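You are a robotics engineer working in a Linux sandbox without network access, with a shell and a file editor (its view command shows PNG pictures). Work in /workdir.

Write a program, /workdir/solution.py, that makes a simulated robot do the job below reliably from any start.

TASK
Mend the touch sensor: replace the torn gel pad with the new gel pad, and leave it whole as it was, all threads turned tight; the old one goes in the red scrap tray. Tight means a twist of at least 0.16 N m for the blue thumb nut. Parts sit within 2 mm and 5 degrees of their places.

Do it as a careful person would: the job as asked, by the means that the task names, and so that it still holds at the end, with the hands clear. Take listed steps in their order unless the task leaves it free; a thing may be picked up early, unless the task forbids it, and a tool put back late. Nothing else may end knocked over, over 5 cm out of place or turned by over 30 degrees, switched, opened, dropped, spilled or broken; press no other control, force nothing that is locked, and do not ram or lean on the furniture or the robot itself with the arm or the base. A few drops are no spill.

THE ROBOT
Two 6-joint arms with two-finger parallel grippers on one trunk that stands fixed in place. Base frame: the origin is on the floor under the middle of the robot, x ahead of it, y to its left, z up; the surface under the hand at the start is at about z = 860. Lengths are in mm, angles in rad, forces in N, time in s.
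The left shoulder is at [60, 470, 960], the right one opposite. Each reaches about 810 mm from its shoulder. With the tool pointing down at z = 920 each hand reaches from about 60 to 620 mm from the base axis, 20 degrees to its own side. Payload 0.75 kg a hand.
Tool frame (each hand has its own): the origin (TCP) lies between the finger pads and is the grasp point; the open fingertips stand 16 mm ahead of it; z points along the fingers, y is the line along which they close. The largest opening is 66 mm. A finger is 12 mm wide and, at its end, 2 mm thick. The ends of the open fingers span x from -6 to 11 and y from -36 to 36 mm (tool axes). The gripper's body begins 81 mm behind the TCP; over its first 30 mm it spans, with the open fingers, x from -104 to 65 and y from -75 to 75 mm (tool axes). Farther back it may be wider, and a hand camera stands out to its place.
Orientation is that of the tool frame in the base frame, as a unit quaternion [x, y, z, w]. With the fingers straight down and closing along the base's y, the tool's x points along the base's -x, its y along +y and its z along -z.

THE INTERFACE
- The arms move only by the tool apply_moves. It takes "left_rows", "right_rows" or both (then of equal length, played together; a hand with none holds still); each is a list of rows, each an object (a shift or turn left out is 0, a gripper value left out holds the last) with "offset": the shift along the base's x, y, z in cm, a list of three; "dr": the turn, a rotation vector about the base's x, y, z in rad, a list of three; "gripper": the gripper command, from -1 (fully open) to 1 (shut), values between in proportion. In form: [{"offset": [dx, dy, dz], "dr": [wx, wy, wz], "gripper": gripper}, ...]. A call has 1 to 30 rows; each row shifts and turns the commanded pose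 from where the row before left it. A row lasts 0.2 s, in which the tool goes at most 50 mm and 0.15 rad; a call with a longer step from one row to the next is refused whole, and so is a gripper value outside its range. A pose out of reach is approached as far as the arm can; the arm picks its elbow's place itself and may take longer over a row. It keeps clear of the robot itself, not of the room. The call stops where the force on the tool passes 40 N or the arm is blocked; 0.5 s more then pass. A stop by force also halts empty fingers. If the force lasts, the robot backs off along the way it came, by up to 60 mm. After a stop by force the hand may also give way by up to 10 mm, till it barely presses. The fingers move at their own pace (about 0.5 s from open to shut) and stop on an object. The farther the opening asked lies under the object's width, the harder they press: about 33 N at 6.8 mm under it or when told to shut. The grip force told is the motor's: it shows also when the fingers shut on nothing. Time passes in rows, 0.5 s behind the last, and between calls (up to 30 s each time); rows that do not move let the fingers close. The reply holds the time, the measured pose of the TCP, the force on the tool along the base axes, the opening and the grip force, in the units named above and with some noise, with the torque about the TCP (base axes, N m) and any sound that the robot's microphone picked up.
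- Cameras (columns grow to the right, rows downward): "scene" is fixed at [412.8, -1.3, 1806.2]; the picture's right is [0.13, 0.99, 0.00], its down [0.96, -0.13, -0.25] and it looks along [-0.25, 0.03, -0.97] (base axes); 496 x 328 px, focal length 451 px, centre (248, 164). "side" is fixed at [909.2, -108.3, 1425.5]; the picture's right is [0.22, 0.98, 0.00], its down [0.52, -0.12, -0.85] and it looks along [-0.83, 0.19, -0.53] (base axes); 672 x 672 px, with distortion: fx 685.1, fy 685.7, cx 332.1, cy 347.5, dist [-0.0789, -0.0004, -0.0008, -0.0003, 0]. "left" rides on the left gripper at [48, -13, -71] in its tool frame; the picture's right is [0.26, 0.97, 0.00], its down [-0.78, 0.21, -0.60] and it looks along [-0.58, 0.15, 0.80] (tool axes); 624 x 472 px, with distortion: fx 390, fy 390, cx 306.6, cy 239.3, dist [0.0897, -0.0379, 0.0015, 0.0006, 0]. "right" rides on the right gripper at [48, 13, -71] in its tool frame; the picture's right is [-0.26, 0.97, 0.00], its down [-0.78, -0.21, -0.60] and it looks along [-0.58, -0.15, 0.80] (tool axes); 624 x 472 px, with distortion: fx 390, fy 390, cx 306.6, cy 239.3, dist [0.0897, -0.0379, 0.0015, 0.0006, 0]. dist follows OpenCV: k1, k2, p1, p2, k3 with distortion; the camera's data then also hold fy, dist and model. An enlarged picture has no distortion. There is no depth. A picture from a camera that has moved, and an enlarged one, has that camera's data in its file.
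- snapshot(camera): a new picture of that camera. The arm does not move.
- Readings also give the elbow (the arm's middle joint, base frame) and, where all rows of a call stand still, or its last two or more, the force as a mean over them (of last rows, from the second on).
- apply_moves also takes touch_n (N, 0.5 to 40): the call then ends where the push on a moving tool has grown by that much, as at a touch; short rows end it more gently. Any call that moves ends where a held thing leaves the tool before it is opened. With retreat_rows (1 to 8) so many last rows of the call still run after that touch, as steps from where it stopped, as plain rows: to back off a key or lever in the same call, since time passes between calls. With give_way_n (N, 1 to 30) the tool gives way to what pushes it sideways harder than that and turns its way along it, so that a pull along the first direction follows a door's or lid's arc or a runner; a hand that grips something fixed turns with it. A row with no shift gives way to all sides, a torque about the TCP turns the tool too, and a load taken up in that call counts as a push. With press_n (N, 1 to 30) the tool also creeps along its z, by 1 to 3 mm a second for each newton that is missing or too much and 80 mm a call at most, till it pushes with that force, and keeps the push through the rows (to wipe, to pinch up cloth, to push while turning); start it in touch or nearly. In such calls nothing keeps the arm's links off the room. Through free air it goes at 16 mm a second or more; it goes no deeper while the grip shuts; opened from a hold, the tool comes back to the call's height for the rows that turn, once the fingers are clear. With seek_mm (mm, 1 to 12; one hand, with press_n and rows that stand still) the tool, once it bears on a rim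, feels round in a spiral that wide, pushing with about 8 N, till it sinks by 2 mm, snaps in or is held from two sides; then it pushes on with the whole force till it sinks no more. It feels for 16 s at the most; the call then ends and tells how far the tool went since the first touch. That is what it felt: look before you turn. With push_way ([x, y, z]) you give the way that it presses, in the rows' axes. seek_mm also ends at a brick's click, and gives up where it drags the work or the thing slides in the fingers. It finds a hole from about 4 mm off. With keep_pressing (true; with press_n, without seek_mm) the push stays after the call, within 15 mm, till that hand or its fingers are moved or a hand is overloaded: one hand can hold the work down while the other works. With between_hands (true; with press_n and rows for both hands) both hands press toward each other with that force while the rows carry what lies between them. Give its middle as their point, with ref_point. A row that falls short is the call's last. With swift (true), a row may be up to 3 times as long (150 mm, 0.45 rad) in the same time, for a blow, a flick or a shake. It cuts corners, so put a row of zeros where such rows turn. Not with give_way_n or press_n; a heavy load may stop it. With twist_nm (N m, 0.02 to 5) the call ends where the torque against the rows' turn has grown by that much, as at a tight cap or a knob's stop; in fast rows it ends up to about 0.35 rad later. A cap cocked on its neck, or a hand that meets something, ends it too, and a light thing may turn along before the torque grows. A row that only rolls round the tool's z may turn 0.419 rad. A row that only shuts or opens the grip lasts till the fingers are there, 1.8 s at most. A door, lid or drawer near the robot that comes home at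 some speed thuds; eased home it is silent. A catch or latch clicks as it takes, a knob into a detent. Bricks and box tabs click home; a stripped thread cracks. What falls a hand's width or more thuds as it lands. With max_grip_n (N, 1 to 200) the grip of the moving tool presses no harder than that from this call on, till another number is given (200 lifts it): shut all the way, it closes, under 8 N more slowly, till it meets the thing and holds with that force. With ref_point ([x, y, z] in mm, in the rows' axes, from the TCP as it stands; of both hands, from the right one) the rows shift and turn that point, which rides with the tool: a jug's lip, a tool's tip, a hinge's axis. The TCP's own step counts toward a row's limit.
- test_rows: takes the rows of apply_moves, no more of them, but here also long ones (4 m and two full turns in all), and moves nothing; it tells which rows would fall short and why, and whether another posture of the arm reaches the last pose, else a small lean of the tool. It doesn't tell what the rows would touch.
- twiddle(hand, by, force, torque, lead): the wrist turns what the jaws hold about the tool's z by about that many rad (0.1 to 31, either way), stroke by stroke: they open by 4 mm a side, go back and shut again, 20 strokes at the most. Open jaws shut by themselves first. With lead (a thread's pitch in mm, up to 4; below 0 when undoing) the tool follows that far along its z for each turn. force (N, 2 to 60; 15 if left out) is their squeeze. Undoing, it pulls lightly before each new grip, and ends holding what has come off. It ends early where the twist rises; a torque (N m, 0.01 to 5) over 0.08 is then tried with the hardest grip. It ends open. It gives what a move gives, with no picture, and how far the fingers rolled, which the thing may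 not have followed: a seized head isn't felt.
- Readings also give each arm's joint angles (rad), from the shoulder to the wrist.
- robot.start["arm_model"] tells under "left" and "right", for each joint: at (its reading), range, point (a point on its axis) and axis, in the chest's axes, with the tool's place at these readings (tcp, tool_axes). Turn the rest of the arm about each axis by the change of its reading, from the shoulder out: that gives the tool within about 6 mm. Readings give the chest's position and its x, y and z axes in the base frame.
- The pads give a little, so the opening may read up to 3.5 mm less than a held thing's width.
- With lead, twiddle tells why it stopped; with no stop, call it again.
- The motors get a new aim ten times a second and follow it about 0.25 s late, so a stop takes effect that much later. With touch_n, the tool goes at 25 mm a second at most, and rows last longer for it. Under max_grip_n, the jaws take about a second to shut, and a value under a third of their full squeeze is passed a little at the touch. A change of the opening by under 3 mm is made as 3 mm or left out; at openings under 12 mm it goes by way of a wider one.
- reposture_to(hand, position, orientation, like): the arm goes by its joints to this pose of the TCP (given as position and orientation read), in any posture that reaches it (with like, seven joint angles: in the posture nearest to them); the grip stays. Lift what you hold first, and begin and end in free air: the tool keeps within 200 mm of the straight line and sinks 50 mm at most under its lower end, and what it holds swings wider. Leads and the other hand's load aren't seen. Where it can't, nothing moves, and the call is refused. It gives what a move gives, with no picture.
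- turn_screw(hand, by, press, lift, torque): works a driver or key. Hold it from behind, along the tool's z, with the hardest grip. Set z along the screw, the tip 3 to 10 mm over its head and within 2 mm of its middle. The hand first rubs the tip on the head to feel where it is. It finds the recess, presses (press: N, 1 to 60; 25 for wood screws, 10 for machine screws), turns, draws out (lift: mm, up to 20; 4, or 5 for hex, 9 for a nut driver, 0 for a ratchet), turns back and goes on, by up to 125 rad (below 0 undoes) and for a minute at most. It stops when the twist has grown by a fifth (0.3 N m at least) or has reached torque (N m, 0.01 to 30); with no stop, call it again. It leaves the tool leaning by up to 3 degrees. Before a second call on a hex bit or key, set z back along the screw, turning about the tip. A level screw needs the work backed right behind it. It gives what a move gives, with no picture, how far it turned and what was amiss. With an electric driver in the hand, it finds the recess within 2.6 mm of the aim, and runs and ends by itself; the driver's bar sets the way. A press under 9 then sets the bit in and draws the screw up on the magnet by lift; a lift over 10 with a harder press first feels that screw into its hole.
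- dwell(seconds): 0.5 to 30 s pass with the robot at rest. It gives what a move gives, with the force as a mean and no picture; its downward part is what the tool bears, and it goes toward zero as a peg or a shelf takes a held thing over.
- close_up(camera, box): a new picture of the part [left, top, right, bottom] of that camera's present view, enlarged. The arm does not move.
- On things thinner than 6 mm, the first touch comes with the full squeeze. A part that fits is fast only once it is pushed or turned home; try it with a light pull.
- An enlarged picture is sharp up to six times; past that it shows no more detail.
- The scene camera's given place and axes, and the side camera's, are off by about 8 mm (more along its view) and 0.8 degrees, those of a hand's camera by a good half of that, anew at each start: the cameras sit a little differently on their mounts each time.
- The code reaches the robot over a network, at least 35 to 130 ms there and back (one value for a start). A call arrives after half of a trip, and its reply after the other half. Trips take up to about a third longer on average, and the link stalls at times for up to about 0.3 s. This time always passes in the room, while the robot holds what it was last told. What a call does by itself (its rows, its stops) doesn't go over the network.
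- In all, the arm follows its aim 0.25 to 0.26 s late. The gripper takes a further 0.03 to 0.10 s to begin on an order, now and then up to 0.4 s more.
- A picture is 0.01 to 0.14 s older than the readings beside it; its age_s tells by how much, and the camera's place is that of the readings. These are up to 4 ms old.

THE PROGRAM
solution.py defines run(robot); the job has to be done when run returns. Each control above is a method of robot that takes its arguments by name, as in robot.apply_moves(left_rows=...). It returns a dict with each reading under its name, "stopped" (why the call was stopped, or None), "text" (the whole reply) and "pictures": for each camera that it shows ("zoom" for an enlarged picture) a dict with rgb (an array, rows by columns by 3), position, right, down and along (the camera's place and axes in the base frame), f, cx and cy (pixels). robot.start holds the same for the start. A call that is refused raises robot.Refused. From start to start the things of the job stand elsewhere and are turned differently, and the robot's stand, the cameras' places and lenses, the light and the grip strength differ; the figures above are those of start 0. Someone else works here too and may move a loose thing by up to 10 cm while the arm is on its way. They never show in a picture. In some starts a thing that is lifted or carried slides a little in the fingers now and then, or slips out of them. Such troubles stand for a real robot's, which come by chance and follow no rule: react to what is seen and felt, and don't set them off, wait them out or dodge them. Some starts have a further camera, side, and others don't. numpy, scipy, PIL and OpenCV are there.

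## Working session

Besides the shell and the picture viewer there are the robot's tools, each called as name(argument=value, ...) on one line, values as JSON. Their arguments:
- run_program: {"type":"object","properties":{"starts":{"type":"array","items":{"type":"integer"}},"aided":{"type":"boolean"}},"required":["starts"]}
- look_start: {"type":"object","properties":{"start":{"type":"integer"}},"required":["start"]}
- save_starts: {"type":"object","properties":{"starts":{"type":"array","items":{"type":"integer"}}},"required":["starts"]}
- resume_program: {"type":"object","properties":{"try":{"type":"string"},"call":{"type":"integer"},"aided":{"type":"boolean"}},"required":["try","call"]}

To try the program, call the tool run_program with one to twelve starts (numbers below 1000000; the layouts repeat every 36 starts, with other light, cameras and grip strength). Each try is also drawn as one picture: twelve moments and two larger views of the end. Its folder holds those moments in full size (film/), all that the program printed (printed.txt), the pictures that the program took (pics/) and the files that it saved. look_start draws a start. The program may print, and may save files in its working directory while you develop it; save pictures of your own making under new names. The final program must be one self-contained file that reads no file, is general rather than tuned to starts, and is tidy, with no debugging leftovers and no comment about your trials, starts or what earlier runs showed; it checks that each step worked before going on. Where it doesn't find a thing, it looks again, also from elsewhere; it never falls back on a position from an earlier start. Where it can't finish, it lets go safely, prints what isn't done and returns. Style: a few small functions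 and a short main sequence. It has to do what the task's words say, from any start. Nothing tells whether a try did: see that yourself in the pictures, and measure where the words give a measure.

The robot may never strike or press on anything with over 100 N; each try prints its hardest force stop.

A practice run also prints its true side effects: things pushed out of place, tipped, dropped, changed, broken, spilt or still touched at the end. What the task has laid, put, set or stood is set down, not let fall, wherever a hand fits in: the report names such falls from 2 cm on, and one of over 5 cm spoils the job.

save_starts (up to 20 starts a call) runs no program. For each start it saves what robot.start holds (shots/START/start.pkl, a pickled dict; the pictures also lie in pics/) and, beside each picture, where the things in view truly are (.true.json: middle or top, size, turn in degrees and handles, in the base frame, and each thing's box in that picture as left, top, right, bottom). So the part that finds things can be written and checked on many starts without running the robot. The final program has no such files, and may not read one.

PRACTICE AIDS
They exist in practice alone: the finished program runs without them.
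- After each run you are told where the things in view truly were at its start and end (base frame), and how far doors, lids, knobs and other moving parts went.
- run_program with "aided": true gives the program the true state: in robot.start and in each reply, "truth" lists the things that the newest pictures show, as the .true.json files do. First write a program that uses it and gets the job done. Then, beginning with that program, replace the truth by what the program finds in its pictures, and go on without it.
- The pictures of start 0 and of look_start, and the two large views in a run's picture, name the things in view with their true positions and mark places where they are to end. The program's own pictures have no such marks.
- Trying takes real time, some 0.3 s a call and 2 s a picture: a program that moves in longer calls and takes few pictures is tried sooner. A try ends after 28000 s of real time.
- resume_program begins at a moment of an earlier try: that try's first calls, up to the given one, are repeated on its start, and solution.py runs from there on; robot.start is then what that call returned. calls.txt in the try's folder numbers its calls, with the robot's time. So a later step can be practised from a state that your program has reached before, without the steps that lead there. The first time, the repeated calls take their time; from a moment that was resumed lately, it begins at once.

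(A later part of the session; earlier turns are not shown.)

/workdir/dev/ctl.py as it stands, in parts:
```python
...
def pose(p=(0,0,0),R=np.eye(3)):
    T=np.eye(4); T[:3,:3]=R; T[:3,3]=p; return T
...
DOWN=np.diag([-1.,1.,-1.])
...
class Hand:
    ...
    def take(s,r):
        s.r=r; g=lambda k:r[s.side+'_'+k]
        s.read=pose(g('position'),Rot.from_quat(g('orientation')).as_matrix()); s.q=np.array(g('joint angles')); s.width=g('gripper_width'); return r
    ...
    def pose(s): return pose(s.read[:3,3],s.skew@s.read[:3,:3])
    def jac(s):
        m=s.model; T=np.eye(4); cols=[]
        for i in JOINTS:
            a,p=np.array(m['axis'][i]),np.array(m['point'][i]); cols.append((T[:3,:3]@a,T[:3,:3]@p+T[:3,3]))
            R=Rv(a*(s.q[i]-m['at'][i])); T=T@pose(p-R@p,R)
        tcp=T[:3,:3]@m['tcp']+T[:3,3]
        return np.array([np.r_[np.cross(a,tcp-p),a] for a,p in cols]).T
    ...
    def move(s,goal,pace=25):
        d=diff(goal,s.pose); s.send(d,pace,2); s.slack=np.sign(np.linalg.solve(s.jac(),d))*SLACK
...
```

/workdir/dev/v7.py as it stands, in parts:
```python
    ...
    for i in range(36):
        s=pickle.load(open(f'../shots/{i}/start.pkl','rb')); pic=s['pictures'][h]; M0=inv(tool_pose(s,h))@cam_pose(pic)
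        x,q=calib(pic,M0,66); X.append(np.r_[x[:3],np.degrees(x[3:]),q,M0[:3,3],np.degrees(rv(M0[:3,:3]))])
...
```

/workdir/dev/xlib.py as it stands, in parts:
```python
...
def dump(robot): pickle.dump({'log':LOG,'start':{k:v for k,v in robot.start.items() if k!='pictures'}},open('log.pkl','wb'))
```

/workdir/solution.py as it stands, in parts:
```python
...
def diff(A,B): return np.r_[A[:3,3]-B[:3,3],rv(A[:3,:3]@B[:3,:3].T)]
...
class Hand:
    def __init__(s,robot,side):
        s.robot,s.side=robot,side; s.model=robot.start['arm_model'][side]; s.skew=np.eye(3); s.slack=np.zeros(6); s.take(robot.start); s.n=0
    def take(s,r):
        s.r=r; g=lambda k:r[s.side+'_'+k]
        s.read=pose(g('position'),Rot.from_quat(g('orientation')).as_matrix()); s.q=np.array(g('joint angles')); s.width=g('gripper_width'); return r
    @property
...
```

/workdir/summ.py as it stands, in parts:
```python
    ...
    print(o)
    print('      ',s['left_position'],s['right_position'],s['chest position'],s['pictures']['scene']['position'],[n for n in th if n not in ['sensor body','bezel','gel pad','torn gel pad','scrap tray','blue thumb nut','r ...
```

```bash
cd /workdir/runs/007_start6; python3 - <<'E'
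import re
t=open('log.txt').read(); b=re.split(r'\n(?=\d+ \w+)',t)
for i in (3,9,26,28,39): print(b[i])
E
```

```text
350 settle
 [[ 3.36  1.4  -0.3   0.11  0.23 -0.11]
 [ 2.66 -1.2   0.3   0.    0.   -0.11]
 [-0.74 -0.    0.7  -0.11 -0.11 -0.11]
 [-0.54 -0.2   0.6  -0.11 -0.23  0.23]
 [-0.34  1.1   0.1  -0.34 -0.11  0.23]
 [-0.64  1.2  -0.8   0.    0.46 -0.11]
 [-0.44  0.5  -1.    0.23  0.11 -0.11]
 [-0.14  0.4  -1.    0.    0.23  0.11]
 [ 0.36  0.4  -0.7  -0.11  0.11  0.23]
 [ 0.56 -0.9   1.1   0.11 -0.11 -0.23]
 [ 0.56 -0.9   1.4   0.11 -0.23 -0.23]
 [ 1.36 -0.3   2.1  -0.34 -0.46  0.11]
 [ 1.16  0.1   1.5  -0.34 -0.34  0.11]
 [-0.54  0.5   0.5   0.23  0.11 -0.11]]
350 down
 [[-0.35  0.17 -4.3  -0.11 -0.23  0.11]
 [-1.15  0.57 -2.4   0.11  0.23  0.11]
 [-0.45 -0.53 -0.6   0.23  0.34  0.11]
 [ 0.35 -1.13  0.2  -0.11  0.    0.  ]
 [ 0.85 -0.63  0.8  -0.23 -0.11  0.  ]
 [ 1.15  0.07  0.9   0.11 -0.34  0.11]
 [ 0.65 -0.03  0.8   0.11 -0.23  0.11]
 [-0.55 -0.03 -0.2   0.23  0.    0.11]
 [-1.55  0.57 -0.2   0.11  0.34  0.  ]
 [ 0.65 -0.13 -0.4  -0.23 -0.23  0.  ]
 [ 0.75 -0.13 -0.3  -0.23 -0.34  0.  ]
 [-1.15  0.97  0.    0.11  0.34 -0.23]
 [ 0.35 -0.23  0.1  -0.23 -0.23 -0.11]
 [-0.55  0.27  0.3   0.    0.   -0.11]]
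540 settle
 [[ 0.24  1.44  0.5   0.23 -0.11  0.23]
 [ 0.04  0.74  0.3   0.   -0.11  0.11]
 [ 0.04  0.74  0.2   0.   -0.11  0.23]
 [-0.06  0.64  0.1   0.   -0.11  0.23]
 [-0.56 -0.26 -0.1   0.   -0.11  0.23]
 [-0.56 -0.26 -0.3   0.11 -0.11  0.23]
 [-0.66 -0.66 -0.3  -0.11  0.   -0.34]
 [ 0.04 -0.26  3.6  -0.23 -0.11 -0.11]
 [ 1.34 -0.66  3.7  -0.34 -0.34  0.  ]
 [-1.26  0.94 -0.4   0.23  0.46  0.  ]
 [-0.66  0.64 -1.3   0.11  0.46  0.  ]
 [ 1.54 -0.16 -1.    0.11 -0.34  0.  ]
 [ 0.54 -0.46 -0.9   0.11  0.   -0.23]
 [ 0.34 -0.26 -0.9   0.11  0.11 -0.11]]
540 settle
 [[ 3.   -0.5   0.8  -0.23  0.    0.23]
 [ 1.8   0.3   0.9   0.23  0.11 -0.11]
 [-1.3   0.7  -0.3   0.34  0.34  0.11]
 [ 0.3  -1.1  -0.6  -0.23 -0.23  0.  ]
 [-1.1  -0.4  -0.6   0.    0.11  0.  ]
 [-0.6  -0.1   0.3   0.    0.11  0.  ]
 [-0.6  -0.1   0.3   0.    0.11  0.  ]
 [ 0.9   0.3   3.7  -0.23 -0.34  0.  ]
 [ 1.6  -0.1   0.5  -0.34 -0.46  0.  ]
 [ 1.4   0.4   0.3   0.11 -0.46  0.  ]
 [-2.2   1.9  -0.3   0.57  0.57  0.  ]
 [-0.4   0.1   1.7   0.    0.11  0.  ]
 [ 1.3  -1.    1.3  -0.34 -0.34  0.  ]
 [ 1.   -0.7   0.6  -0.23 -0.34  0.  ]]
565 settle
 [[-0.79  0.31 -1.4   0.23 -0.11  0.34]
 [-0.79 -0.59  2.8  -0.46 -0.57  0.  ]
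 [ 0.01 -0.79  0.8  -0.46 -0.68  0.  ]
 [-1.09  0.11 13.9  -0.57 -1.14 -0.11]
 [ 0.11  0.21 -1.9   0.   -0.11 -0.11]
 [ 0.71  0.31 -0.1  -0.23 -0.34  0.  ]
 [ 0.11  0.91 -4.4   0.    0.11  0.  ]
 [ 0.01  0.71  2.7  -0.34 -0.46  0.  ]
 [-0.39 -0.29  5.5  -0.46 -0.8  -0.11]
 [-0.49 -0.19 -2.2  -0.11 -0.23 -0.11]
 [ 0.01 -0.29  4.6  -0.34 -0.57 -0.11]
 [-0.29 -0.29 -6.8   0.11  0.23 -0.11]
 [ 0.01  0.01  1.7  -0.23 -0.46 -0.11]
 [-0.29  0.51 -7.3   0.34  0.23 -0.11]]
```

```bash
cd /workdir/dev; cat > e5.py <<'E'
def run(robot):
    L=Hand(robot,'left'); R=Hand(robot,'right'); R.move(pose([300,-400,1100],DOWN)); out=open('log.txt','w')
    u=np.array([np.cos(-.5),np.sin(-.5),0]); v=np.array([-u[1],u[0],0]); B=np.array([u,v,[0,0,1]])
    def rows(ds):
        L.take(robot.apply_moves(left_rows=[{'offset':list(d[:3]/10),'dr':list(d[3:])} for d in ds]))
    def rec(tag,f,n):
        P=[]
        for k in range(n): f(); P.append(np.atleast_2d(B@(L.read[:3,3]-p))[0])
        P=np.array(P); print(r,tag,file=out)
        for j in range(3): print('   ','rtz'[j],' '.join(f'{x:5.1f}' for x in P[:,j]),file=out)
    for r in(450,550):
        p=np.array([60,470,965.])+u*r
        L.move(pose(p+[-20,10,40],DOWN)); L.move(pose(p,DOWN)); Z=np.zeros(6)
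        rec('tiny',lambda:rows([np.r_[v*0.01,0,0,0]]),6)
        rec('tang .3',lambda:rows([np.r_[v*0.3,0,0,0]]),20)
        J=L.jac()
        rec('wrist .3',lambda:rows([J[:,4]*0.0015]),20)
        rec('down 1',lambda:rows([np.r_[0,0,-1,0,0,0]]),20)
        rows([np.r_[0,0,10,0,0,0]]*2)
        d=np.r_[-u*8+v*8+[0,0,20],0,0,0]
        for n in(1,3,8):
            rec(f'bounce {n}',lambda:rows([d/2]*2+[Z]+[-d/n]*n+[Z]),7)
        dz=np.r_[0,0,-15,0,0,0]
        def f():
            rows([d/2]*2+[Z]+[-d/3]*3+[Z]); rows([dz/3]*3+[Z]); s=L.read.copy(); rows([-dz]); L.read=s
        rec('descent',f,7)
    out.close()
E
cat ctl.py e5.py > ../solution.py
```

```text
(no output)
```

run_program(starts=[6])

```text
start 6: the program ran to its end; ended at 264 s after 223 calls; force stops 0; side effects: none; picture: runs/008_start6/film.png
truly, at the start (base frame, mm): sensor body middle [390.0, -42.0, 900.0], turned -67.0 degrees; gel pad middle [431.0, 174.0, 873.0], turned -23.0 degrees; bezel middle [390.0, -42.0, 930.0], turned -67.0 degrees; blue thumb nut middle [373.0, -3.0, 940.0], turned -67.0 degrees; blue thumb nut middle [406.0, -82.0, 940.0], turned -67.0 degrees; torn gel pad middle [390.0, -42.0, 923.0], turned -67.0 degrees; red scrap tray top [449.0, -205.0, 864.0], turned -67.0 degrees; scrap tray middle [449.0, -205.0, 873.0], turned -67.0 degrees; rubber stamp middle [590.0, 50.0, 899.0], turned -82.0 degrees; ink pad middle [590.0, 190.0, 866.0], turned -94.0 degrees; kitchen scale tare button middle [557.0, -192.0, 879.0], slid to -0.0 (shut 0.0, open 2.0)
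truly, at the end (base frame, mm): sensor body middle [390.0, -42.0, 900.0], turned -67.0 degrees; gel pad middle [431.0, 174.0, 873.0], turned -23.0 degrees; bezel middle [390.0, -42.0, 930.0], turned -67.0 degrees; blue thumb nut middle [373.0, -3.0, 940.0], turned -67.0 degrees; blue thumb nut middle [406.0, -82.0, 940.0], turned -67.0 degrees; torn gel pad middle [390.0, -42.0, 923.0], turned -67.0 degrees; red scrap tray top [449.0, -205.0, 864.0], turned -67.0 degrees; ink pad middle [590.0, 190.0, 866.0], turned -94.0 degrees; rubber stamp middle [590.0, 50.0, 899.0], turned -82.0 degrees; stapler arm middle [601.0, 380.0, 901.0], turned to -0.0 degrees (shut 0.0, open 9.0); stapler middle [600.0, 380.0, 876.0], turned -15.0 degrees; mug middle [750.0, 230.0, 907.0], turned 110.0 degrees; pen pot middle [745.0, 60.0, 909.0], turned -90.0 degrees; scrap tray middle [449.0, -205.0, 873.0], turned -67.0 degrees; kitchen scale middle [645.0, -140.0, 869.0], turned -92.0 degrees; label roll middle [900.0, 90.0, 891.0], turned 180.0 degrees
truly, parts that move: kitchen scale tare button slides from 0 (shut) to 2 (open) mm: -0 at the start, -0 to -0 on the way, -0 at the end; stapler arm turns from 0 (shut) to 9 (open) degrees: -0 at the start, -0 to -0 on the way, -0 at the end; desk fan speed dial turns from 0 (shut) to 120 (open) degrees: 0 at the start, 0 to 0 on the way, 0 at the end
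```

```bash
cd /workdir/runs; cat $(ls -d *_start6 | tail -1)/log.txt
```

```text
450 tiny
    r  -1.9  -1.9  -1.9  -1.9  -1.8  -1.8
    t   0.4   0.4   0.4   0.4   0.3   0.3
    z  -1.0  -1.1  -1.2  -1.3  -1.7  -1.8
450 tang .3
    r  -1.8  -1.7  -1.7  -1.6  -1.6  -1.6  -1.6  -1.4  -1.4  -1.3  -1.3  -1.5  -1.4  -1.4  -1.5  -1.5  -1.5  -1.5  -1.5  -1.5
    t   0.5   0.6   0.6   0.6   0.6   0.8   0.9   1.7   1.7   1.8   1.9   2.5   2.6   2.6   2.7   3.6   3.6   3.6   4.4   4.5
    z  -2.9  -3.2  -3.2  -3.2  -3.3  -3.3  -3.4  -3.4  -3.4  -3.4  -3.4  -3.4  -3.4  -3.4  -3.5  -3.5  -3.6  -3.6  -3.8  -3.9
450 wrist .3
    r  -1.5  -2.2  -2.2  -2.2  -2.6  -2.7  -2.8  -3.3  -3.3  -3.8  -3.8  -4.3  -4.5  -4.5  -7.7  -7.0  -7.0  -8.0  -8.0  -7.9
    t   4.5   4.7   4.7   4.7   4.8   4.7   4.8   4.7   4.7   4.8   4.8   4.8   4.8   4.7   4.7   4.8   4.8   4.8   4.8   4.8
    z  -3.9  -4.1  -4.1  -4.1  -4.2  -4.2  -4.3  -4.2  -4.3  -4.3  -4.4  -4.4  -4.5  -4.6  -4.1  -4.5  -4.6  -4.6  -4.6  -4.6
450 down 1
    r  -7.9  -7.6  -7.8  -7.4  -7.0  -7.4  -7.0  -6.4  -7.5  -7.5  -7.0  -7.4  -7.4  -6.6  -7.7  -7.5  -7.8  -7.4  -7.2  -6.9
    t   4.8   4.8   4.8   4.7   4.7   4.9   4.9   4.8   4.7   4.8   4.7   4.7   4.7   4.8   4.5   4.5   4.7   4.6   4.6   4.7
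    z  -4.6  -4.7  -4.9  -5.3  -5.8  -7.0  -7.3  -7.8 -10.0 -10.2 -10.5 -11.6 -12.7 -13.9 -15.6 -15.8 -17.2 -17.7 -18.7 -19.5
450 bounce 1
    r  -8.0  -8.3  -8.5  -8.0  -7.8  -8.3  -8.1
    t   5.6   5.4   5.5   5.2   4.6   4.6   5.4
    z  -0.6  -1.2  -1.0  -1.2   0.2  -1.2  -0.9
450 bounce 3
    r  -8.0  -7.9  -7.6  -7.2  -7.1  -6.8  -7.0
    t   5.5   5.5   5.1   4.8   5.3   5.3   5.3
    z  -0.5  -1.7  -0.9  -0.7  -0.9  -1.1  -2.1
450 bounce 8
    r  -6.5  -6.5  -6.8  -6.4  -6.4  -6.4  -5.9
    t   5.5   5.2   4.8   4.3   4.2   3.7   3.5
    z  -1.6  -0.8  -0.9  -1.3  -2.7  -2.0  -1.8
450 descent
    r  -5.0  -5.2  -4.9  -4.9  -4.7  -4.6  -4.5
    t   2.9   3.1   3.5   3.2   2.7   3.2   3.9
    z -15.4 -15.2 -15.0 -16.0 -15.6 -15.5 -15.9
550 tiny
    r  -1.2  -1.1  -1.1  -1.2  -1.2  -1.2
    t  -1.6  -1.7  -1.7  -1.5  -1.5  -1.5
    z   1.8   1.6   1.5   1.3   1.2   1.0
550 tang .3
    r  -1.1  -1.1  -0.9  -0.9  -0.9  -0.9  -0.8  -0.8  -0.8  -0.9  -0.8  -0.8  -0.8  -0.8  -0.8  -0.8  -0.8  -0.9  -1.3  -1.3
    t  -1.7  -1.7  -1.8  -1.5  -1.5  -1.5  -1.5  -1.5  -1.4   0.2   0.2   0.3   0.3   0.3   0.3   1.4   1.4   1.4   2.1   2.2
    z   0.7   0.6  -1.6  -4.6  -4.6  -4.6  -4.5  -4.5  -4.5  -4.5  -4.5  -4.5  -4.5  -4.5  -4.5  -4.9  -4.9  -5.0  -6.9  -6.8
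550 wrist .3
    r  -2.1  -2.1  -3.0  -3.0  -3.0  -3.1  -3.1  -3.3  -3.3  -3.3  -5.0  -5.3  -5.3  -5.5  -5.7  -5.9  -6.3  -6.3  -6.4  -6.4
    t   2.2   2.2   2.1   2.1   2.2   2.3   2.3   2.3   2.3   2.4   2.9   3.0   3.0   3.6   3.6   3.6   3.6   3.6   3.6   3.6
    z  -6.6  -6.5  -6.3  -6.1  -6.0  -6.0  -5.9  -6.0  -6.0  -6.1  -6.0  -5.8  -5.8  -2.3  -4.4  -4.7  -5.7  -5.7  -5.7  -5.8
550 down 1
    r  -6.9  -6.9  -7.5  -7.4  -7.2  -7.6  -7.6  -6.8  -7.6  -7.6  -7.6  -7.6  -7.5  -7.6  -7.9  -7.7  -7.2  -8.4  -8.5  -8.1
    t   3.6   3.6   3.5   3.4   3.4   3.3   3.3   3.5   3.3   3.3   3.5   3.3   3.1   3.2   3.4   3.4   3.3   3.3   3.2   3.2
    z  -7.3  -7.3  -8.5  -9.4  -9.9 -12.1 -12.2 -13.0 -15.0 -16.3 -17.4 -18.8 -20.2 -21.5 -23.4 -23.4 -23.6 -27.1 -27.1 -27.5
550 bounce 1
    r  -8.7  -7.5  -7.9  -8.0  -8.0  -8.6  -9.0
    t   3.4   2.9   3.0   2.3   3.2   3.6   2.4
    z  -0.4   2.8   0.6   0.9  -0.6   0.6   1.6
550 bounce 3
    r  -8.1  -8.1  -8.1  -7.7  -8.0  -8.0  -7.8
    t   3.1   3.2   3.1   3.4   4.3   4.4   3.0
    z   1.2   1.2   0.9   0.7  -1.1   0.7   1.1
550 bounce 8
    r  -7.7  -7.6  -7.0  -6.6  -6.6  -6.3  -6.2
    t   3.5   3.1   2.5   2.6   2.4   1.9   1.5
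    z  -0.3  -0.4  -0.5  -0.1   0.2   0.7  -1.6
550 descent
    r  -4.8  -4.9  -4.8  -5.5  -4.1  -4.6  -5.1
    t   1.2   1.1   1.0   0.7   1.8   1.0   1.1
    z -16.0 -16.9 -17.6 -18.7 -18.8 -18.1 -18.0
```

```bash
cd /workdir/dev; cat > core.py <<'E'
import cv2
import numpy as np
from scipy.spatial.transform import Rotation

inv, norm = np.linalg.inv, np.linalg.norm
TABLE = 860.0
DOWN = np.diag([-1.0, 1.0, -1.0])
TIP = 16.0


# ---------------------------------------------------------------- geometry

def turn(vector):
    return Rotation.from_rotvec(vector).as_matrix()


def pose(position=(0, 0, 0), rotation=np.eye(3)):
    T = np.eye(4)
    T[:3, :3], T[:3, 3] = rotation, position
    return T


def level(position, yaw=0.0):
    return pose(position, turn([0, 0, yaw]))


def yaw_of(T):
    return np.arctan2(T[1, 0], T[0, 0])


def apply(T, points):
    return np.asarray(points, float) @ T[:3, :3].T + T[:3, 3]


def shifted(T, step):
    """T moved by a shift and, if six numbers are given, turned about its own origin."""
    return pose(T[:3, 3] + step[:3], turn(step[3:]) @ T[:3, :3] if len(step) > 3 else T[:3, :3])


def step_to(goal, T):
    return np.r_[goal[:3, 3] - T[:3, 3], Rotation.from_matrix(goal[:3, :3] @ T[:3, :3].T).as_rotvec()]


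def grid(*axes):
    return np.stack(np.meshgrid(*axes), -1).reshape(-1, len(axes))


# ---------------------------------------------------------------- shapes

def box(length, width, radius=0.0):
    angle = np.linspace(0, np.pi / 2, 4 if radius else 1)
    corner = np.c_[length / 2 - radius + radius * np.cos(angle), width / 2 - radius + radius * np.sin(angle)]
    return np.vstack([corner, (corner * [-1, 1])[::-1], -corner, (corner * [1, -1])[::-1]])


def disc(diameter, x=0.0):
    angle = np.arange(24) * np.pi / 12
    return np.c_[x + diameter / 2 * np.cos(angle), diameter / 2 * np.sin(angle)]


class Prism:
    """A convex outline between two heights; `shown` names its top, bottom and upright edges that can be seen."""

    def __init__(self, outline, bottom, top, shown="tbu", solid=True, name=""):
        self.outline, self.bottom, self.top, self.shown, self.solid = outline, bottom, top, shown, solid
        self.name = name
        sides = np.roll(outline, -1, 0) - outline
        self.run = np.r_[0, np.cumsum(norm(sides, axis=1))]
        self.way = np.c_[sides / norm(sides, axis=1)[:, None], np.zeros(len(sides))]
        self.normal = np.vstack([np.cross(self.way, [0, 0, 1]), [0, 0, 1], [0, 0, -1]])
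        self.offset = np.r_[(self.normal[:-2, :2] * outline).sum(1), top, -bottom]
        self.corners = np.vstack([np.c_[outline, np.full(len(outline), z)] for z in (bottom, top)])

    def edges(self, eye, gap):
        """Rows of point and direction along the edges that face the eye."""
        facing = (self.normal @ eye > self.offset)[:-2]
        run = np.arange(gap / 2, self.run[-1], gap)
        side = np.searchsorted(self.run, run) - 1
        ring = np.c_[self.corners[side] + self.way[side] * (run - self.run[side])[:, None], self.way[side]]
        rows = [np.zeros((0, 6))]
        if "t" in self.shown:
            rows.append(ring + [0, 0, self.top - self.bottom, 0, 0, 0])
        if "b" in self.shown:
            rows.append(ring[facing[side]])
        if "u" in self.shown:
            for x, y in self.outline[facing != np.roll(facing, 1)]:
                rows.append([[x, y, z, 0, 0, 1] for z in np.arange(self.bottom + gap / 2, self.top, gap)])
        return np.vstack(rows)

    def hides(self, eye, points):
        rate = (points - eye) @ self.normal.T + 1e-9
        cut = (self.offset - 0.2 - self.normal @ eye) / rate
        return self.solid & (np.where(rate < 0, cut, 0).max(1) < np.where(rate > 0, cut, 1).min(1).clip(max=1))


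class Finger:
    """One finger's outline in the tool frame, as the hand's camera sees it."""

    def __init__(self, side, opening):
        tip = np.array([[-1.2, 0, TIP], [8.6, 0, TIP], [8.6, 2.07, TIP], [-1.2, 2.07, TIP]])
        root = tip + 45 * np.array([[-0.37, 0.104, -1], [0.204, 0.104, -1], [0.204, 0.438, -1], [-0.37, 0.438, -1]])
        self.corners = (np.vstack([tip, root]) + [0, opening / 2, 0]) * [1, side, 1]

    def edges(self, eye, gap):
        rows = []
        for a, b, part in ((0, 1, 0.9), (0, 4, 0.8), (2, 6, 0.55)):
            length = norm(self.corners[b] - self.corners[a])
            way = (self.corners[b] - self.corners[a]) / length
            rows += [np.r_[self.corners[a] + way * run, way] for run in np.arange(1.2, part * length, gap)]
        return np.array(rows)

    def hides(self, eye, points):
        return np.zeros(len(points), bool)


def fingers(opening):
    return [Finger(-1, opening), Finger(1, opening)]


def visible_edges(shape, eye, gap):
    rows = np.vstack([part.edges(eye, gap) for part in shape])
    return rows[~np.any([part.hides(eye, rows[:, :3]) for part in shape], 0)]


# ---------------------------------------------------------------- seeing

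class View:
    """A picture, with the pose of the camera that took it."""

    def __init__(self, picture, place=None):
        self.rgb = picture["rgb"]
        self.place = camera_place(picture) if place is None else place
        self.focal = np.array([picture["f"], picture.get("fy", picture["f"])])
        self.centre = np.array([picture["cx"], picture["cy"]]) - 0.5
        self.distortion = np.array(picture.get("dist", np.zeros(5)), float)
        self.tone = cv2.GaussianBlur(np.log(self.rgb.astype(np.float32) + 15), (0, 0), 0.7)
        self.free = np.ones(self.rgb.shape[:2], np.uint8)

    def project(self, points):
        local = apply(inv(self.place), points)
        x, y = np.moveaxis(local[..., :2] / local[..., 2:].clip(min=5), -1, 0)
        k1, k2, p1, p2, k3 = self.distortion
        r = np.minimum(x * x + y * y, 1.5)
        gain = 1 + k1 * r + k2 * r ** 2 + k3 * r ** 3
        bent = [x * gain + 2 * p1 * x * y + p2 * (r + 2 * x * x), y * gain + p1 * (r + 2 * y * y) + 2 * p2 * x * y]
        return np.stack(bent, -1) * self.focal + self.centre

    def on_plane(self, pixels, z):
        flat = (np.asarray(pixels, float) - self.centre) / self.focal
        flat = cv2.undistortPoints(flat.reshape(-1, 1, 2), np.eye(3), self.distortion).reshape(-1, 2)
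        rays = np.c_[flat, np.ones(len(flat))] @ self.place[:3, :3].T
        return self.place[:3, 3] + rays * (z - self.place[2, 3]) / rays[:, 2:]

    def cover(self, shape, T, margin=4):
        """Leave out of later fits what this shape hides."""
        for part in shape:
            hull = cv2.convexHull(self.project(apply(T, part.corners)).clip(-9999, 9999).astype(np.int32))
            cv2.fillConvexPoly(self.free, hull, 0)
            cv2.polylines(self.free, [hull], True, 0, 2 * margin)

    def read(self, image, pixels, outside=cv2.BORDER_REPLICATE):
        pixels = pixels.astype(np.float32)
        return cv2.remap(image, pixels[..., 0], pixels[..., 1], cv2.INTER_LINEAR, borderMode=outside)

    def outline(self, shape, T, gap):
        """The shape's edge points in its own frame, their pixels, the normals there, and which are in sight."""
        rows = visible_edges(shape, apply(inv(T), self.place[:3, 3]), gap)
        pixels = self.project(apply(T, rows[:, :3]))
        way = self.project(apply(T, rows[:, :3] + 0.1 * rows[:, 3:])) - pixels
        normals = way[:, ::-1] * [-1, 1] / (norm(way, axis=1)[:, None] + 1e-9)
        return rows[:, :3], pixels, normals, self.read(self.free, pixels[None], cv2.BORDER_CONSTANT)[0] > 0

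    def edge_near(self, pixels, normals, span):
        """Offset and strength of the best edge within span pixels along each normal."""
        run = np.arange(-span - 1, span + 1.1, 0.5)
        line = pixels[:, None] + normals[:, None] * run[:, None]
        profile = np.mean([self.read(self.tone, line + k * normals[:, None, ::-1] * [1, -1]) for k in (-1.5, 0, 1.5)], 0)
        rise = norm(profile[:, 2:] - profile[:, :-2], axis=2)
        before, at, after, run = rise[:, :-2], rise[:, 1:-1], rise[:, 2:], run[2:-2]
        score = (at >= np.maximum(before, after)) * np.minimum(at, 0.12 + 0.2 * at) * np.exp(-0.8 * (run / span) ** 2)
        best = np.arange(len(pixels)), score.argmax(1)
        fine = 0.25 * (before - after)[best] / np.minimum((before - 2 * at + after)[best], -1e-6)
        return run[best[1]] + fine.clip(-0.5, 0.5), at[best] * (score[best] > 0)

    def search(self, shape, T, shifts, yaws=(0.0,), keep=3):
        """The few poses, among these shifts and turns of T, whose outline lies best on the picture's edges."""
        soft = cv2.GaussianBlur(self.tone, (0, 0), 1.5)
        found = []
        for yaw in yaws:
            start = T @ level((0, 0, 0), yaw)
            points, _, normals, _ = self.outline(shape, start, 3.0)
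            pixels = self.project(apply(start, points) + shifts[:, None])
            contrast = norm(self.read(soft, pixels + 3 * normals) - self.read(soft, pixels - 3 * normals), axis=2)
            free = self.read(self.free, pixels, cv2.BORDER_CONSTANT)
            score = np.where(free, contrast.clip(max=0.5), 0.15).mean(1)
            found += [(score[i], shifted(start, shifts[i])) for i in np.argsort(-score)[:keep]]
        return [T for _, T in sorted(found, key=lambda item: -item[0])[:keep]]

    def fit(self, shape, start, doubt, spans=(8, 5, 3, 2)):
        """Pull the outline onto the picture's edges; gives the pose and the share of the outline that matches."""
        change, prior = np.zeros(6), np.diag(1 / np.square(doubt))
        for span in spans:
            T = shifted(start, change)
            points, pixels, normals, seen = self.outline(shape, T, 1.2)
            if seen.sum() < 25:
                return T, 0.0
            points, pixels, normals = points[seen], pixels[seen], normals[seen]
            offset, strength = self.edge_near(pixels, normals, span)
            trust = ((strength - 0.03) / 0.08).clip(0, 1)
            slope = np.stack([((self.project(apply(shifted(T, d), points)) - pixels) * normals).sum(1) / d.sum()
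                              for d in np.diag([0.01] * 3 + [1e-4] * 3)], 1)
            for width in np.geomspace(span, max(span / 5, 0.6), 6):
                weight = trust / (1 + (offset / width) ** 2) ** 2 / (2 * width) ** 2
                step = np.linalg.solve(slope.T @ (slope * weight[:, None]) + prior,
                                       slope.T @ (weight * offset) - prior @ change)
                change, offset = change + step, offset - slope @ step
        self.debug = (pixels + normals * (slope @ step)[:, None], (abs(offset) < 1) & (trust > 0.3))
        return shifted(start, change), np.mean((abs(offset) < 1) & (trust > 0.3))

    def locate(self, shape, T, doubt, shifts, yaws=(0.0,)):
        fits = [self.fit(shape, start, doubt) for start in self.search(shape, T, shifts, yaws) + [T]]
        return max(fits, key=lambda fit: fit[1])


def camera_place(picture):
    axes = np.array([picture["right"], picture["down"], picture["along"]]).T
    return pose(picture["position"], Rotation.from_matrix(axes).as_matrix())


def spread(reach, pitch):
    run = np.arange(-reach, reach + 0.01, pitch)
    return grid(run, run, [0.0])


# ---------------------------------------------------------------- the hands

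class Hand:
    """One arm. Its poses are the readings, with the skew that its camera finds taken out of the orientation."""

    def __init__(self, robot, side):
        self.robot, self.side = robot, side
        self.shoulder = np.add(robot.start["arm_model"][side]["point"][1], robot.start["chest position"])
        self.skew, self.mount, self.reply = np.eye(3), None, robot.start
        self.told_mount = inv(self.pose) @ camera_place(robot.start["pictures"][side])

    def reading(self, name):
        return np.array(self.reply[f"{self.side}_{name}"])

    @property
    def pose(self):
        return pose(self.reading("position"), self.skew @ Rotation.from_quat(self.reading("orientation")).as_matrix())

    def rows(self, rows, **options):
        for i in range(0, len(rows), 30):
            self.reply = self.robot.apply_moves(**{self.side + "_rows": rows[i:i + 30]}, **options)
            if self.reply["stopped"]:
                break

    def shift(self, step, pace=25.0, rest=1, **options):
        step = np.r_[step, 0, 0, 0][:6]
        step[3:] = self.skew.T @ step[3:]
        count = int(max(norm(step[:3]) / pace, norm(step[3:]) / 0.13)) + 1
        unit = np.array([0.1] * 3 + [0.001] * 3)
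        parts = np.diff(np.round(np.linspace(0, step, count + 1) / unit) * unit, axis=0)
        rows = [{"offset": list(part[:3] / 10), "dr": list(part[3:])} for part in parts]
        self.rows(rows + [{"offset": [0, 0, 0]}] * rest, **options)

    def move(self, goal, pace=25.0):
        self.shift(step_to(goal, self.pose), pace, rest=2)

    def settle(self, goal, within=0.5, tries=12):
        """Creep up on a pose against the joints' friction."""
        for k in range(tries):
            miss = step_to(goal, self.pose)
            wrong = np.repeat([norm(miss[:2]) > within, abs(miss[2]) > 2, norm(miss[3:]) > 0.012], [2, 1, 3])
            if not wrong.any():
                return k
            self.shift(miss * wrong * [0.7, 0.7, 0.8, 0.7, 0.7, 0.7], 8, rest=0)
        return tries

    def jaws(self, opening, **options):
        self.rows([{"gripper": 1 - opening / 33}], **options)

    def view(self):
        picture = self.robot.snapshot(camera=self.side)["pictures"][self.side]
        jaws = fingers(float(self.reading("gripper_width")))
        if self.mount is None:
            view = View(picture, self.told_mount)
            shifts = grid(*[np.arange(-9, 9.1, 1.2)] * 2, np.arange(-18, 18.1, 2)) @ self.told_mount[:3, :3].T
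            T, match = view.locate(jaws, pose(), [8, 8, 8, 0.006, 0.006, 0.006], shifts)
            self.mount = inv(T) @ self.told_mount
            note(self.side, "mount", T[:3, 3], match)
        view = View(picture, self.pose @ self.mount)
        view.cover(jaws, self.pose)
        return view
E
cat > dbg.py <<'E'
import pickle
np.set_printoptions(precision=2,suppress=True,linewidth=200)
_log=open('log.txt','w'); _n=[0]
def note(*a): print(*[round(float(x),2) if isinstance(x,(float,np.floating)) else x for x in a],file=_log,flush=True)
def state(h,tag=''): note(tag,'t',h.reply['t'],'p',h.pose[:3,3],'tilt',np.degrees(h.pose[:2,2]),'f',h.reading('contact_force'),'tq',h.reading('wrist_torque'),'w',h.reading('gripper_width'),'gf',h.reading('finger_force'),'q6',h.reading('joint angles')[6],h.reply['stopped'] or '')
def extra(r): return ' | '.join(l for l in r['text'].split('\n') if not l.startswith(('left','right','chest','t:')))
def keep(h,view,tag,**more):
    _n[0]+=1; name=f'{_n[0]:03d}_{tag}'
    pickle.dump(dict(rgb=view.rgb,place=view.place,focal=view.focal,centre=view.centre,dist=view.distortion,free=view.free,tool=h.pose,w=float(h.reading('gripper_width')),side=h.side,mount=h.mount,skew=h.skew,**more),open(name+'.pkl','wb'))
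    im=view.rgb[:,:,::-1].copy()
    if hasattr(view,'debug'):
        for (u,v),g in zip(*view.debug):
            if 0<=u<im.shape[1]-1 and 0<=v<im.shape[0]-1: im[int(u+.5),int(v+.5)]=(0,255,255) if g else (0,0,255)
    cv2.imwrite(name+'.jpg',im,[1,95])
def side(robot,p,tag,half=65):
    pic=robot.start['pictures'].get('side')
    if 'cam' not in side.__dict__: side.cam=pic or robot.snapshot(camera='side')['pictures']['side']
    u,v=View(side.cam).project(np.array([p],float))[0]; u=np.clip(u,half,672-half); v=np.clip(v,half,672-half)
    r=robot.close_up(camera='side',box=[int(u-half),int(v-half),int(u+half),int(v+half)]); _n[0]+=1
    cv2.imwrite(f'{_n[0]:03d}_side_{tag}.jpg',r['pictures']['zoom']['rgb'][:,:,::-1],[1,95])
    if 'truth' in r: note('   truth',[(t['name'][:9],t['centre'],t['yaw'],t['tilt']) for t in r['truth'] if t['name'] in('sensor body','bezel','blue thumb nut','gel pad','torn gel pad')])
    return r
def thing(r,name): return [t for t in r['truth'] if t['name']==name]
E
cat > shapes.py <<'E'
STUD = 43.0
def nut_shape(x=0.0, z=0.0):
    return [Prism(disc(21.8, x), z + 4.3, z + 13), Prism(disc(6.5, x), z, z + 13, "t", False)]
def bezel_shape(z=0.0):
    return [Prism(box(110, 44, 12), z + 0.5, z + 8), Prism(box(26.4, 21.4), z, z + 8, "t", False)]
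BODY = [Prism(box(124, 84.2), 0, 16, "t"), Prism(box(51.2, 42, 2), 16, 54, "bu")] + [Prism(disc(10, x), 16, 66, "u") for x in (-STUD, STUD)]
WHOLE = BODY + bezel_shape(66) + nut_shape(-STUD, 74) + nut_shape(STUD, 74)
def sight(h, shape, T, reach=3, yaws=(0,), tag='look', tilt=0.02):
    v=h.view(); S,q=v.locate(shape,T,[10,10,10,tilt,tilt,.1],spread(reach,1.5),yaws)
    fix=turn(np.cross(S[:3,2],[0,0,1])); p=h.pose[:3,3]; keep(h,v,tag,T=S)
    h.skew=fix@h.skew; S2=pose(p+fix@(S[:3,3]-p),fix@S[:3,:3])
    note(tag,'q',q,'p',S2[:3,3],'yaw',np.degrees(yaw_of(S2)),'tilt',np.degrees(S[:2,2]))
    return level(S2[:3,3],yaw_of(S2))
def above(S,x,z,yaw=np.pi/2,y=0): return S@level([x,y,z+TIP],yaw)@pose(rotation=DOWN)
E
cat > e6.py <<'E'
def run(robot):
    L=Hand(robot,'left'); R=Hand(robot,'right'); R.move(pose([300,-400,1100],DOWN))
    b=thing(robot.start,'sensor body')[0]; S=level(b['centre'][:2]+[TABLE],np.radians(b['yaw']))
    L.move(above(S,0,150)); S=sight(L,WHOLE,S,24,np.radians([-6,-3,0,3,6]),tilt=.1)
    L.move(above(S,0,130)); S=sight(L,WHOLE,S)
    for x in(-STUD,):
        L.move(above(S,x,110)); note(L.settle(above(S,x,105))); S=sight(L,WHOLE,S); state(L)
        L.jaws(34)
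        L.move(above(S,x,90),8); note(L.settle(above(S,x,90))); state(L)
        L.move(above(S,x,78),4); note(L.settle(above(S,x,78))); state(L); keep(L,L.view(),'around'); side(robot,apply(S,[x,0,80]),'around',40)
        for k in range(8):
            L.reply=robot.twiddle(hand='left',by=-6.3,force=20,torque=0.5,lead=-1.0); state(L,'tw'); note(extra(L.reply)); side(robot,apply(S,[x,0,80]),'tw',40)
            if L.reading('finger_force')>5: break
        keep(L,L.view(),'after')
        L.shift([0,0,40]); state(L); keep(L,L.view(),'up');  side(robot,apply(S,[x,0,90]),'up',40)
E
cat core.py dbg.py shapes.py e6.py > ../solution.py
```

```text
(no output)
```

run_program(starts=[0], aided=true)

```text
start 0: the program ran to its end; ended at 397 s after 46 calls; force stops 0; side effects: none; picture: runs/009_start0/film.png
truly, at the start (base frame, mm): sensor body middle [323.0, 59.0, 900.0], turned -112.0 degrees; gel pad middle [405.0, 241.0, 873.0], turned -85.0 degrees; bezel middle [323.0, 59.0, 930.0], turned -112.0 degrees; blue thumb nut middle [338.0, 99.0, 940.0], turned -112.0 degrees; blue thumb nut middle [307.0, 19.0, 940.0], turned -112.0 degrees; torn gel pad middle [323.0, 59.0, 923.0], turned -112.0 degrees; red scrap tray top [298.0, -195.0, 864.0], turned -63.0 degrees; scrap tray middle [298.0, -195.0, 873.0], turned -63.0 degrees; ink pad middle [540.0, 240.0, 866.0], turned -94.0 degrees; kitchen scale tare button middle [507.0, -142.0, 879.0], slid to -0.0 (shut 0.0, open 2.0); rubber stamp middle [540.0, 100.0, 899.0], turned -82.0 degrees; stapler arm middle [551.0, 430.0, 901.0], turned to -0.0 degrees (shut 0.0, open 9.0); stapler middle [550.0, 430.0, 876.0], turned -15.0 degrees; kitchen scale middle [595.0, -90.0, 869.0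], turned -92.0 degrees; mug middle [700.0, 280.0, 907.0], turned 110.0 degrees; pen pot middle [695.0, 110.0, 909.0], turned -90.0 degrees
truly, at the end (base frame, mm): sensor body middle [322.0, 61.0, 900.0], turned -110.0 degrees; gel pad middle [405.0, 241.0, 873.0], turned -85.0 degrees; bezel middle [322.0, 61.0, 930.0], turned -109.0 degrees; blue thumb nut middle [337.0, 102.0, 946.0], turned 108.0 degrees; blue thumb nut middle [308.0, 20.0, 940.0], turned -110.0 degrees; torn gel pad middle [322.0, 61.0, 923.0], turned -109.0 degrees; red scrap tray top [298.0, -195.0, 864.0], turned -63.0 degrees; rubber stamp middle [540.0, 100.0, 899.0], turned -82.0 degrees; ink pad middle [540.0, 240.0, 866.0], turned -94.0 degrees; scrap tray middle [298.0, -195.0, 873.0], turned -63.0 degrees; kitchen scale tare button middle [507.0, -142.0, 879.0], slid to -0.0 (shut 0.0, open 2.0); kitchen scale middle [595.0, -90.0, 869.0], turned -92.0 degrees; pen pot middle [695.0, 110.0, 909.0], turned -90.0 degrees; spray bottle middle [493.0, -700.0, 959.0], turned -90.0 degrees; notepad middle [600.0, -320.0, 864.0], turned -87.0 degrees; stapler arm middle [551.0, 430.0, 901.0], turned to -0.0 degrees (shut 0.0, open 9.0)
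truly, parts that move: kitchen scale tare button slides from 0 (shut) to 2 (open) mm: -0 at the start, -0 to -0 on the way, -0 at the end; stapler arm turns from 0 (shut) to 9 (open) degrees: -0 at the start, -0 to -0 on the way, -0 at the end
```

```bash
cd /workdir/runs; cd $(ls -d *_start0 | tail -1); pwd; cut -c1-330 log.txt; ls *.jpg
```

```text
/workdir/runs/009_start0
left mount [-2.36 -0.99  3.64] 1.0
look q 0.89 p [326.68  56.92 856.36] yaw -113.75 tilt [-2.83 -3.  ]
look q 0.94 p [326.66  57.26 857.39] yaw -113.93 tilt [-0.08 -0.02]
2
look q 0.86 p [324.61  59.97 857.28] yaw -114.84 tilt [0.51 0.82]
 t 10.9 p [344.5  96.3 977. ] tilt [0.43 1.19] f [ 5.2 -6.7  0.9] tq [0.11 0.12 0.01] w 66.0 gf 0.1 q6 0.54 
7
 t 18.7 p [342.5  99.4 964.7] tilt [0.2  0.05] f [-0.2  0.5 -1. ] tq [ 0.08 -0.04 -0.01] w 34.0 gf 0.0 q6 0.52 
5
 t 24.3 p [342.7  99.  950.4] tilt [-0.09 -0.25] f [-0.9  0.6  0.4] tq [-0.09 -0.03  0.  ] w 34.0 gf 0.0 q6 0.51 
   truth [('sensor bo', [323.0, 59.0, 900.0], -112.0, 0), ('gel pad', [405.0, 241.0, 873.0], -85.0, 0), ('bezel', [323.0, 59.0, 930.0], -112.0, 0), ('blue thum', [338.0, 99.0, 940.0], -112.0, 0), ('blue thum', [307.0, 19.0, 940.0], -112.0, 0), ('torn gel ', [323.0, 59.0, 923.0], -112.0, 0)]
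tw t 77.3 p [343.   99.1 952.7] tilt [-0.39  0.4 ] f [ 1.8 -4.3  1.3] tq [0.11 0.11 0.07] w 34.0 gf 0.1 q6 2.35 
fingers rolled: -6.301 | strokes: 6
   truth [('sensor bo', [323.0, 59.0, 900.0], -112.0, 0), ('gel pad', [405.0, 241.0, 873.0], -85.0, 0), ('bezel', [322.0, 59.0, 930.0], -111.0, 1), ('blue thum', [339.0, 99.0, 941.0], -116.0, 0), ('blue thum', [307.0, 19.0, 940.0], -112.0, 0), ('torn gel ', [323.0, 59.0, 923.0], -111.0, 0)]
tw t 108.5 p [342.   99.9 952.6] tilt [-0.43  0.97] f [ 0.7 -1.4  1.9] tq [0.13 0.1  0.01] w 32.0 gf 0.0 q6 2.36 
fingers rolled: -6.301 | strokes: 3
   truth [('sensor bo', [322.0, 59.0, 900.0], -111.0, 0), ('gel pad', [405.0, 241.0, 873.0], -85.0, 0), ('bezel', [322.0, 60.0, 930.0], -110.0, 1), ('blue thum', [338.0, 100.0, 942.0], -119.0, 0), ('blue thum', [307.0, 19.0, 940.0], -111.0, 0), ('torn gel ', [322.0, 60.0, 923.0], -110.0, 0)]
tw t 140.5 p [341.9 100.2 953.7] tilt [-0.43  0.98] f [ 0.4  0.5 -0.8] tq [ 0.02  0.09 -0.02] w 32.0 gf 0.1 q6 2.36 
fingers rolled: -6.301 | strokes: 3
   truth [('sensor bo', [322.0, 60.0, 900.0], -111.0, 0), ('gel pad', [405.0, 241.0, 873.0], -85.0, 0), ('bezel', [322.0, 60.0, 930.0], -110.0, 1), ('blue thum', [338.0, 100.0, 943.0], -118.0, 0), ('blue thum', [307.0, 19.0, 940.0], -111.0, 0), ('torn gel ', [322.0, 60.0, 923.0], -110.0, 0)]
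tw t 178.6 p [341.8  99.2 953.7] tilt [-0.48  1.22] f [ 0.5 -1.2  0.7] tq [0.09 0.11 0.07] w 52.0 gf 0.1 q6 2.36 
fingers rolled: -6.301 | strokes: 3
   truth [('sensor bo', [322.0, 60.0, 900.0], -111.0, 0), ('gel pad', [405.0, 241.0, 873.0], -85.0, 0), ('bezel', [322.0, 60.0, 930.0], -110.0, 1), ('blue thum', [338.0, 100.0, 944.0], -119.0, 0), ('blue thum', [307.0, 19.0, 940.0], -111.0, 0), ('torn gel ', [322.0, 60.0, 923.0], -110.0, 0)]
tw t 227.9 p [341.9 100.4 955.2] tilt [-0.48  1.26] f [ 0.9 -1.7  1.3] tq [ 0.1   0.11 -0.01] w 32.0 gf 0.0 q6 2.5 
fingers rolled: -6.301 | strokes: 5
   truth [('sensor bo', [323.0, 60.0, 900.0], -111.0, 0), ('gel pad', [405.0, 241.0, 873.0], -85.0, 0), ('bezel', [322.0, 60.0, 930.0], -110.0, 1), ('blue thum', [338.0, 100.0, 945.0], -113.0, 0), ('blue thum', [307.0, 20.0, 940.0], -111.0, 0), ('torn gel ', [322.0, 60.0, 923.0], -110.0, 0)]
tw t 259.2 p [341.9 100.  958.3] tilt [-0.89  1.84] f [ 1.4 -1.5  1.2] tq [0.1  0.08 0.  ] w 32.0 gf 0.1 q6 2.5 
fingers rolled: -6.301 | strokes: 3
   truth [('sensor bo', [323.0, 60.0, 900.0], -111.0, 0), ('gel pad', [405.0, 241.0, 873.0], -85.0, 0), ('bezel', [322.0, 60.0, 930.0], -110.0, 1), ('blue thum', [338.0, 100.0, 946.0], -111.0, 0), ('blue thum', [307.0, 20.0, 940.0], -111.0, 0), ('torn gel ', [322.0, 60.0, 923.0], -110.0, 0)]
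tw t 327.1 p [341.4  99.  965.2] tilt [-0.7   1.82] f [ 1.2 -2.8  1. ] tq [0.13 0.09 0.01] w 32.2 gf 0.1 q6 2.49 
fingers rolled: -6.301 | strokes: 6
   truth [('sensor bo', [323.0, 60.0, 900.0], -110.0, 0), ('gel pad', [405.0, 241.0, 873.0], -85.0, 0), ('bezel', [322.0, 60.0, 930.0], -109.0, 1), ('blue thum', [337.0, 101.0, 946.0], -118.0, 0), ('blue thum', [308.0, 20.0, 940.0], -110.0, 0), ('torn gel ', [322.0, 61.0, 923.0], -110.0, 0)]
tw t 395.1 p [341.6  98.5 965.1] tilt [-1.09  2.02] f [ 1.6 -2.8  1.3] tq [ 0.12  0.08 -0.02] w 65.5 gf 0.1 q6 2.63 
fingers rolled: -3.438 | strokes: 3
   truth [('sensor bo', [322.0, 61.0, 900.0], -110.0, 0), ('gel pad', [405.0, 241.0, 873.0], -85.0, 0), ('bezel', [322.0, 61.0, 930.0], -109.0, 1), ('blue thum', [337.0, 102.0, 946.0], 108.0, 0), ('blue thum', [308.0, 20.0, 940.0], -110.0, 0), ('torn gel ', [322.0, 61.0, 923.0], -109.0, 0)]
 t 396.4 p [341.8  98.  998.8] tilt [-1.54  2.89] f [-1.7  1.2 -3. ] tq [-0.13 -0.07 -0.01] w 65.5 gf 0.2 q6 2.63 
   truth [('sensor bo', [322.0, 61.0, 900.0], -110.0, 0), ('gel pad', [405.0, 241.0, 873.0], -85.0, 0), ('bezel', [322.0, 61.0, 930.0], -109.0, 1), ('blue thum', [337.0, 102.0, 946.0], 108.0, 0), ('blue thum', [308.0, 20.0, 940.0], -110.0, 0), ('torn gel ', [322.0, 61.0, 923.0], -109.0, 0)]
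001_look.jpg
002_look.jpg
003_look.jpg
004_around.jpg
005_side_around.jpg
006_side_tw.jpg
007_side_tw.jpg
008_side_tw.jpg
009_side_tw.jpg
010_side_tw.jpg
011_side_tw.jpg
012_side_tw.jpg
013_side_tw.jpg
014_after.jpg
015_up.jpg
016_side_up.jpg
```

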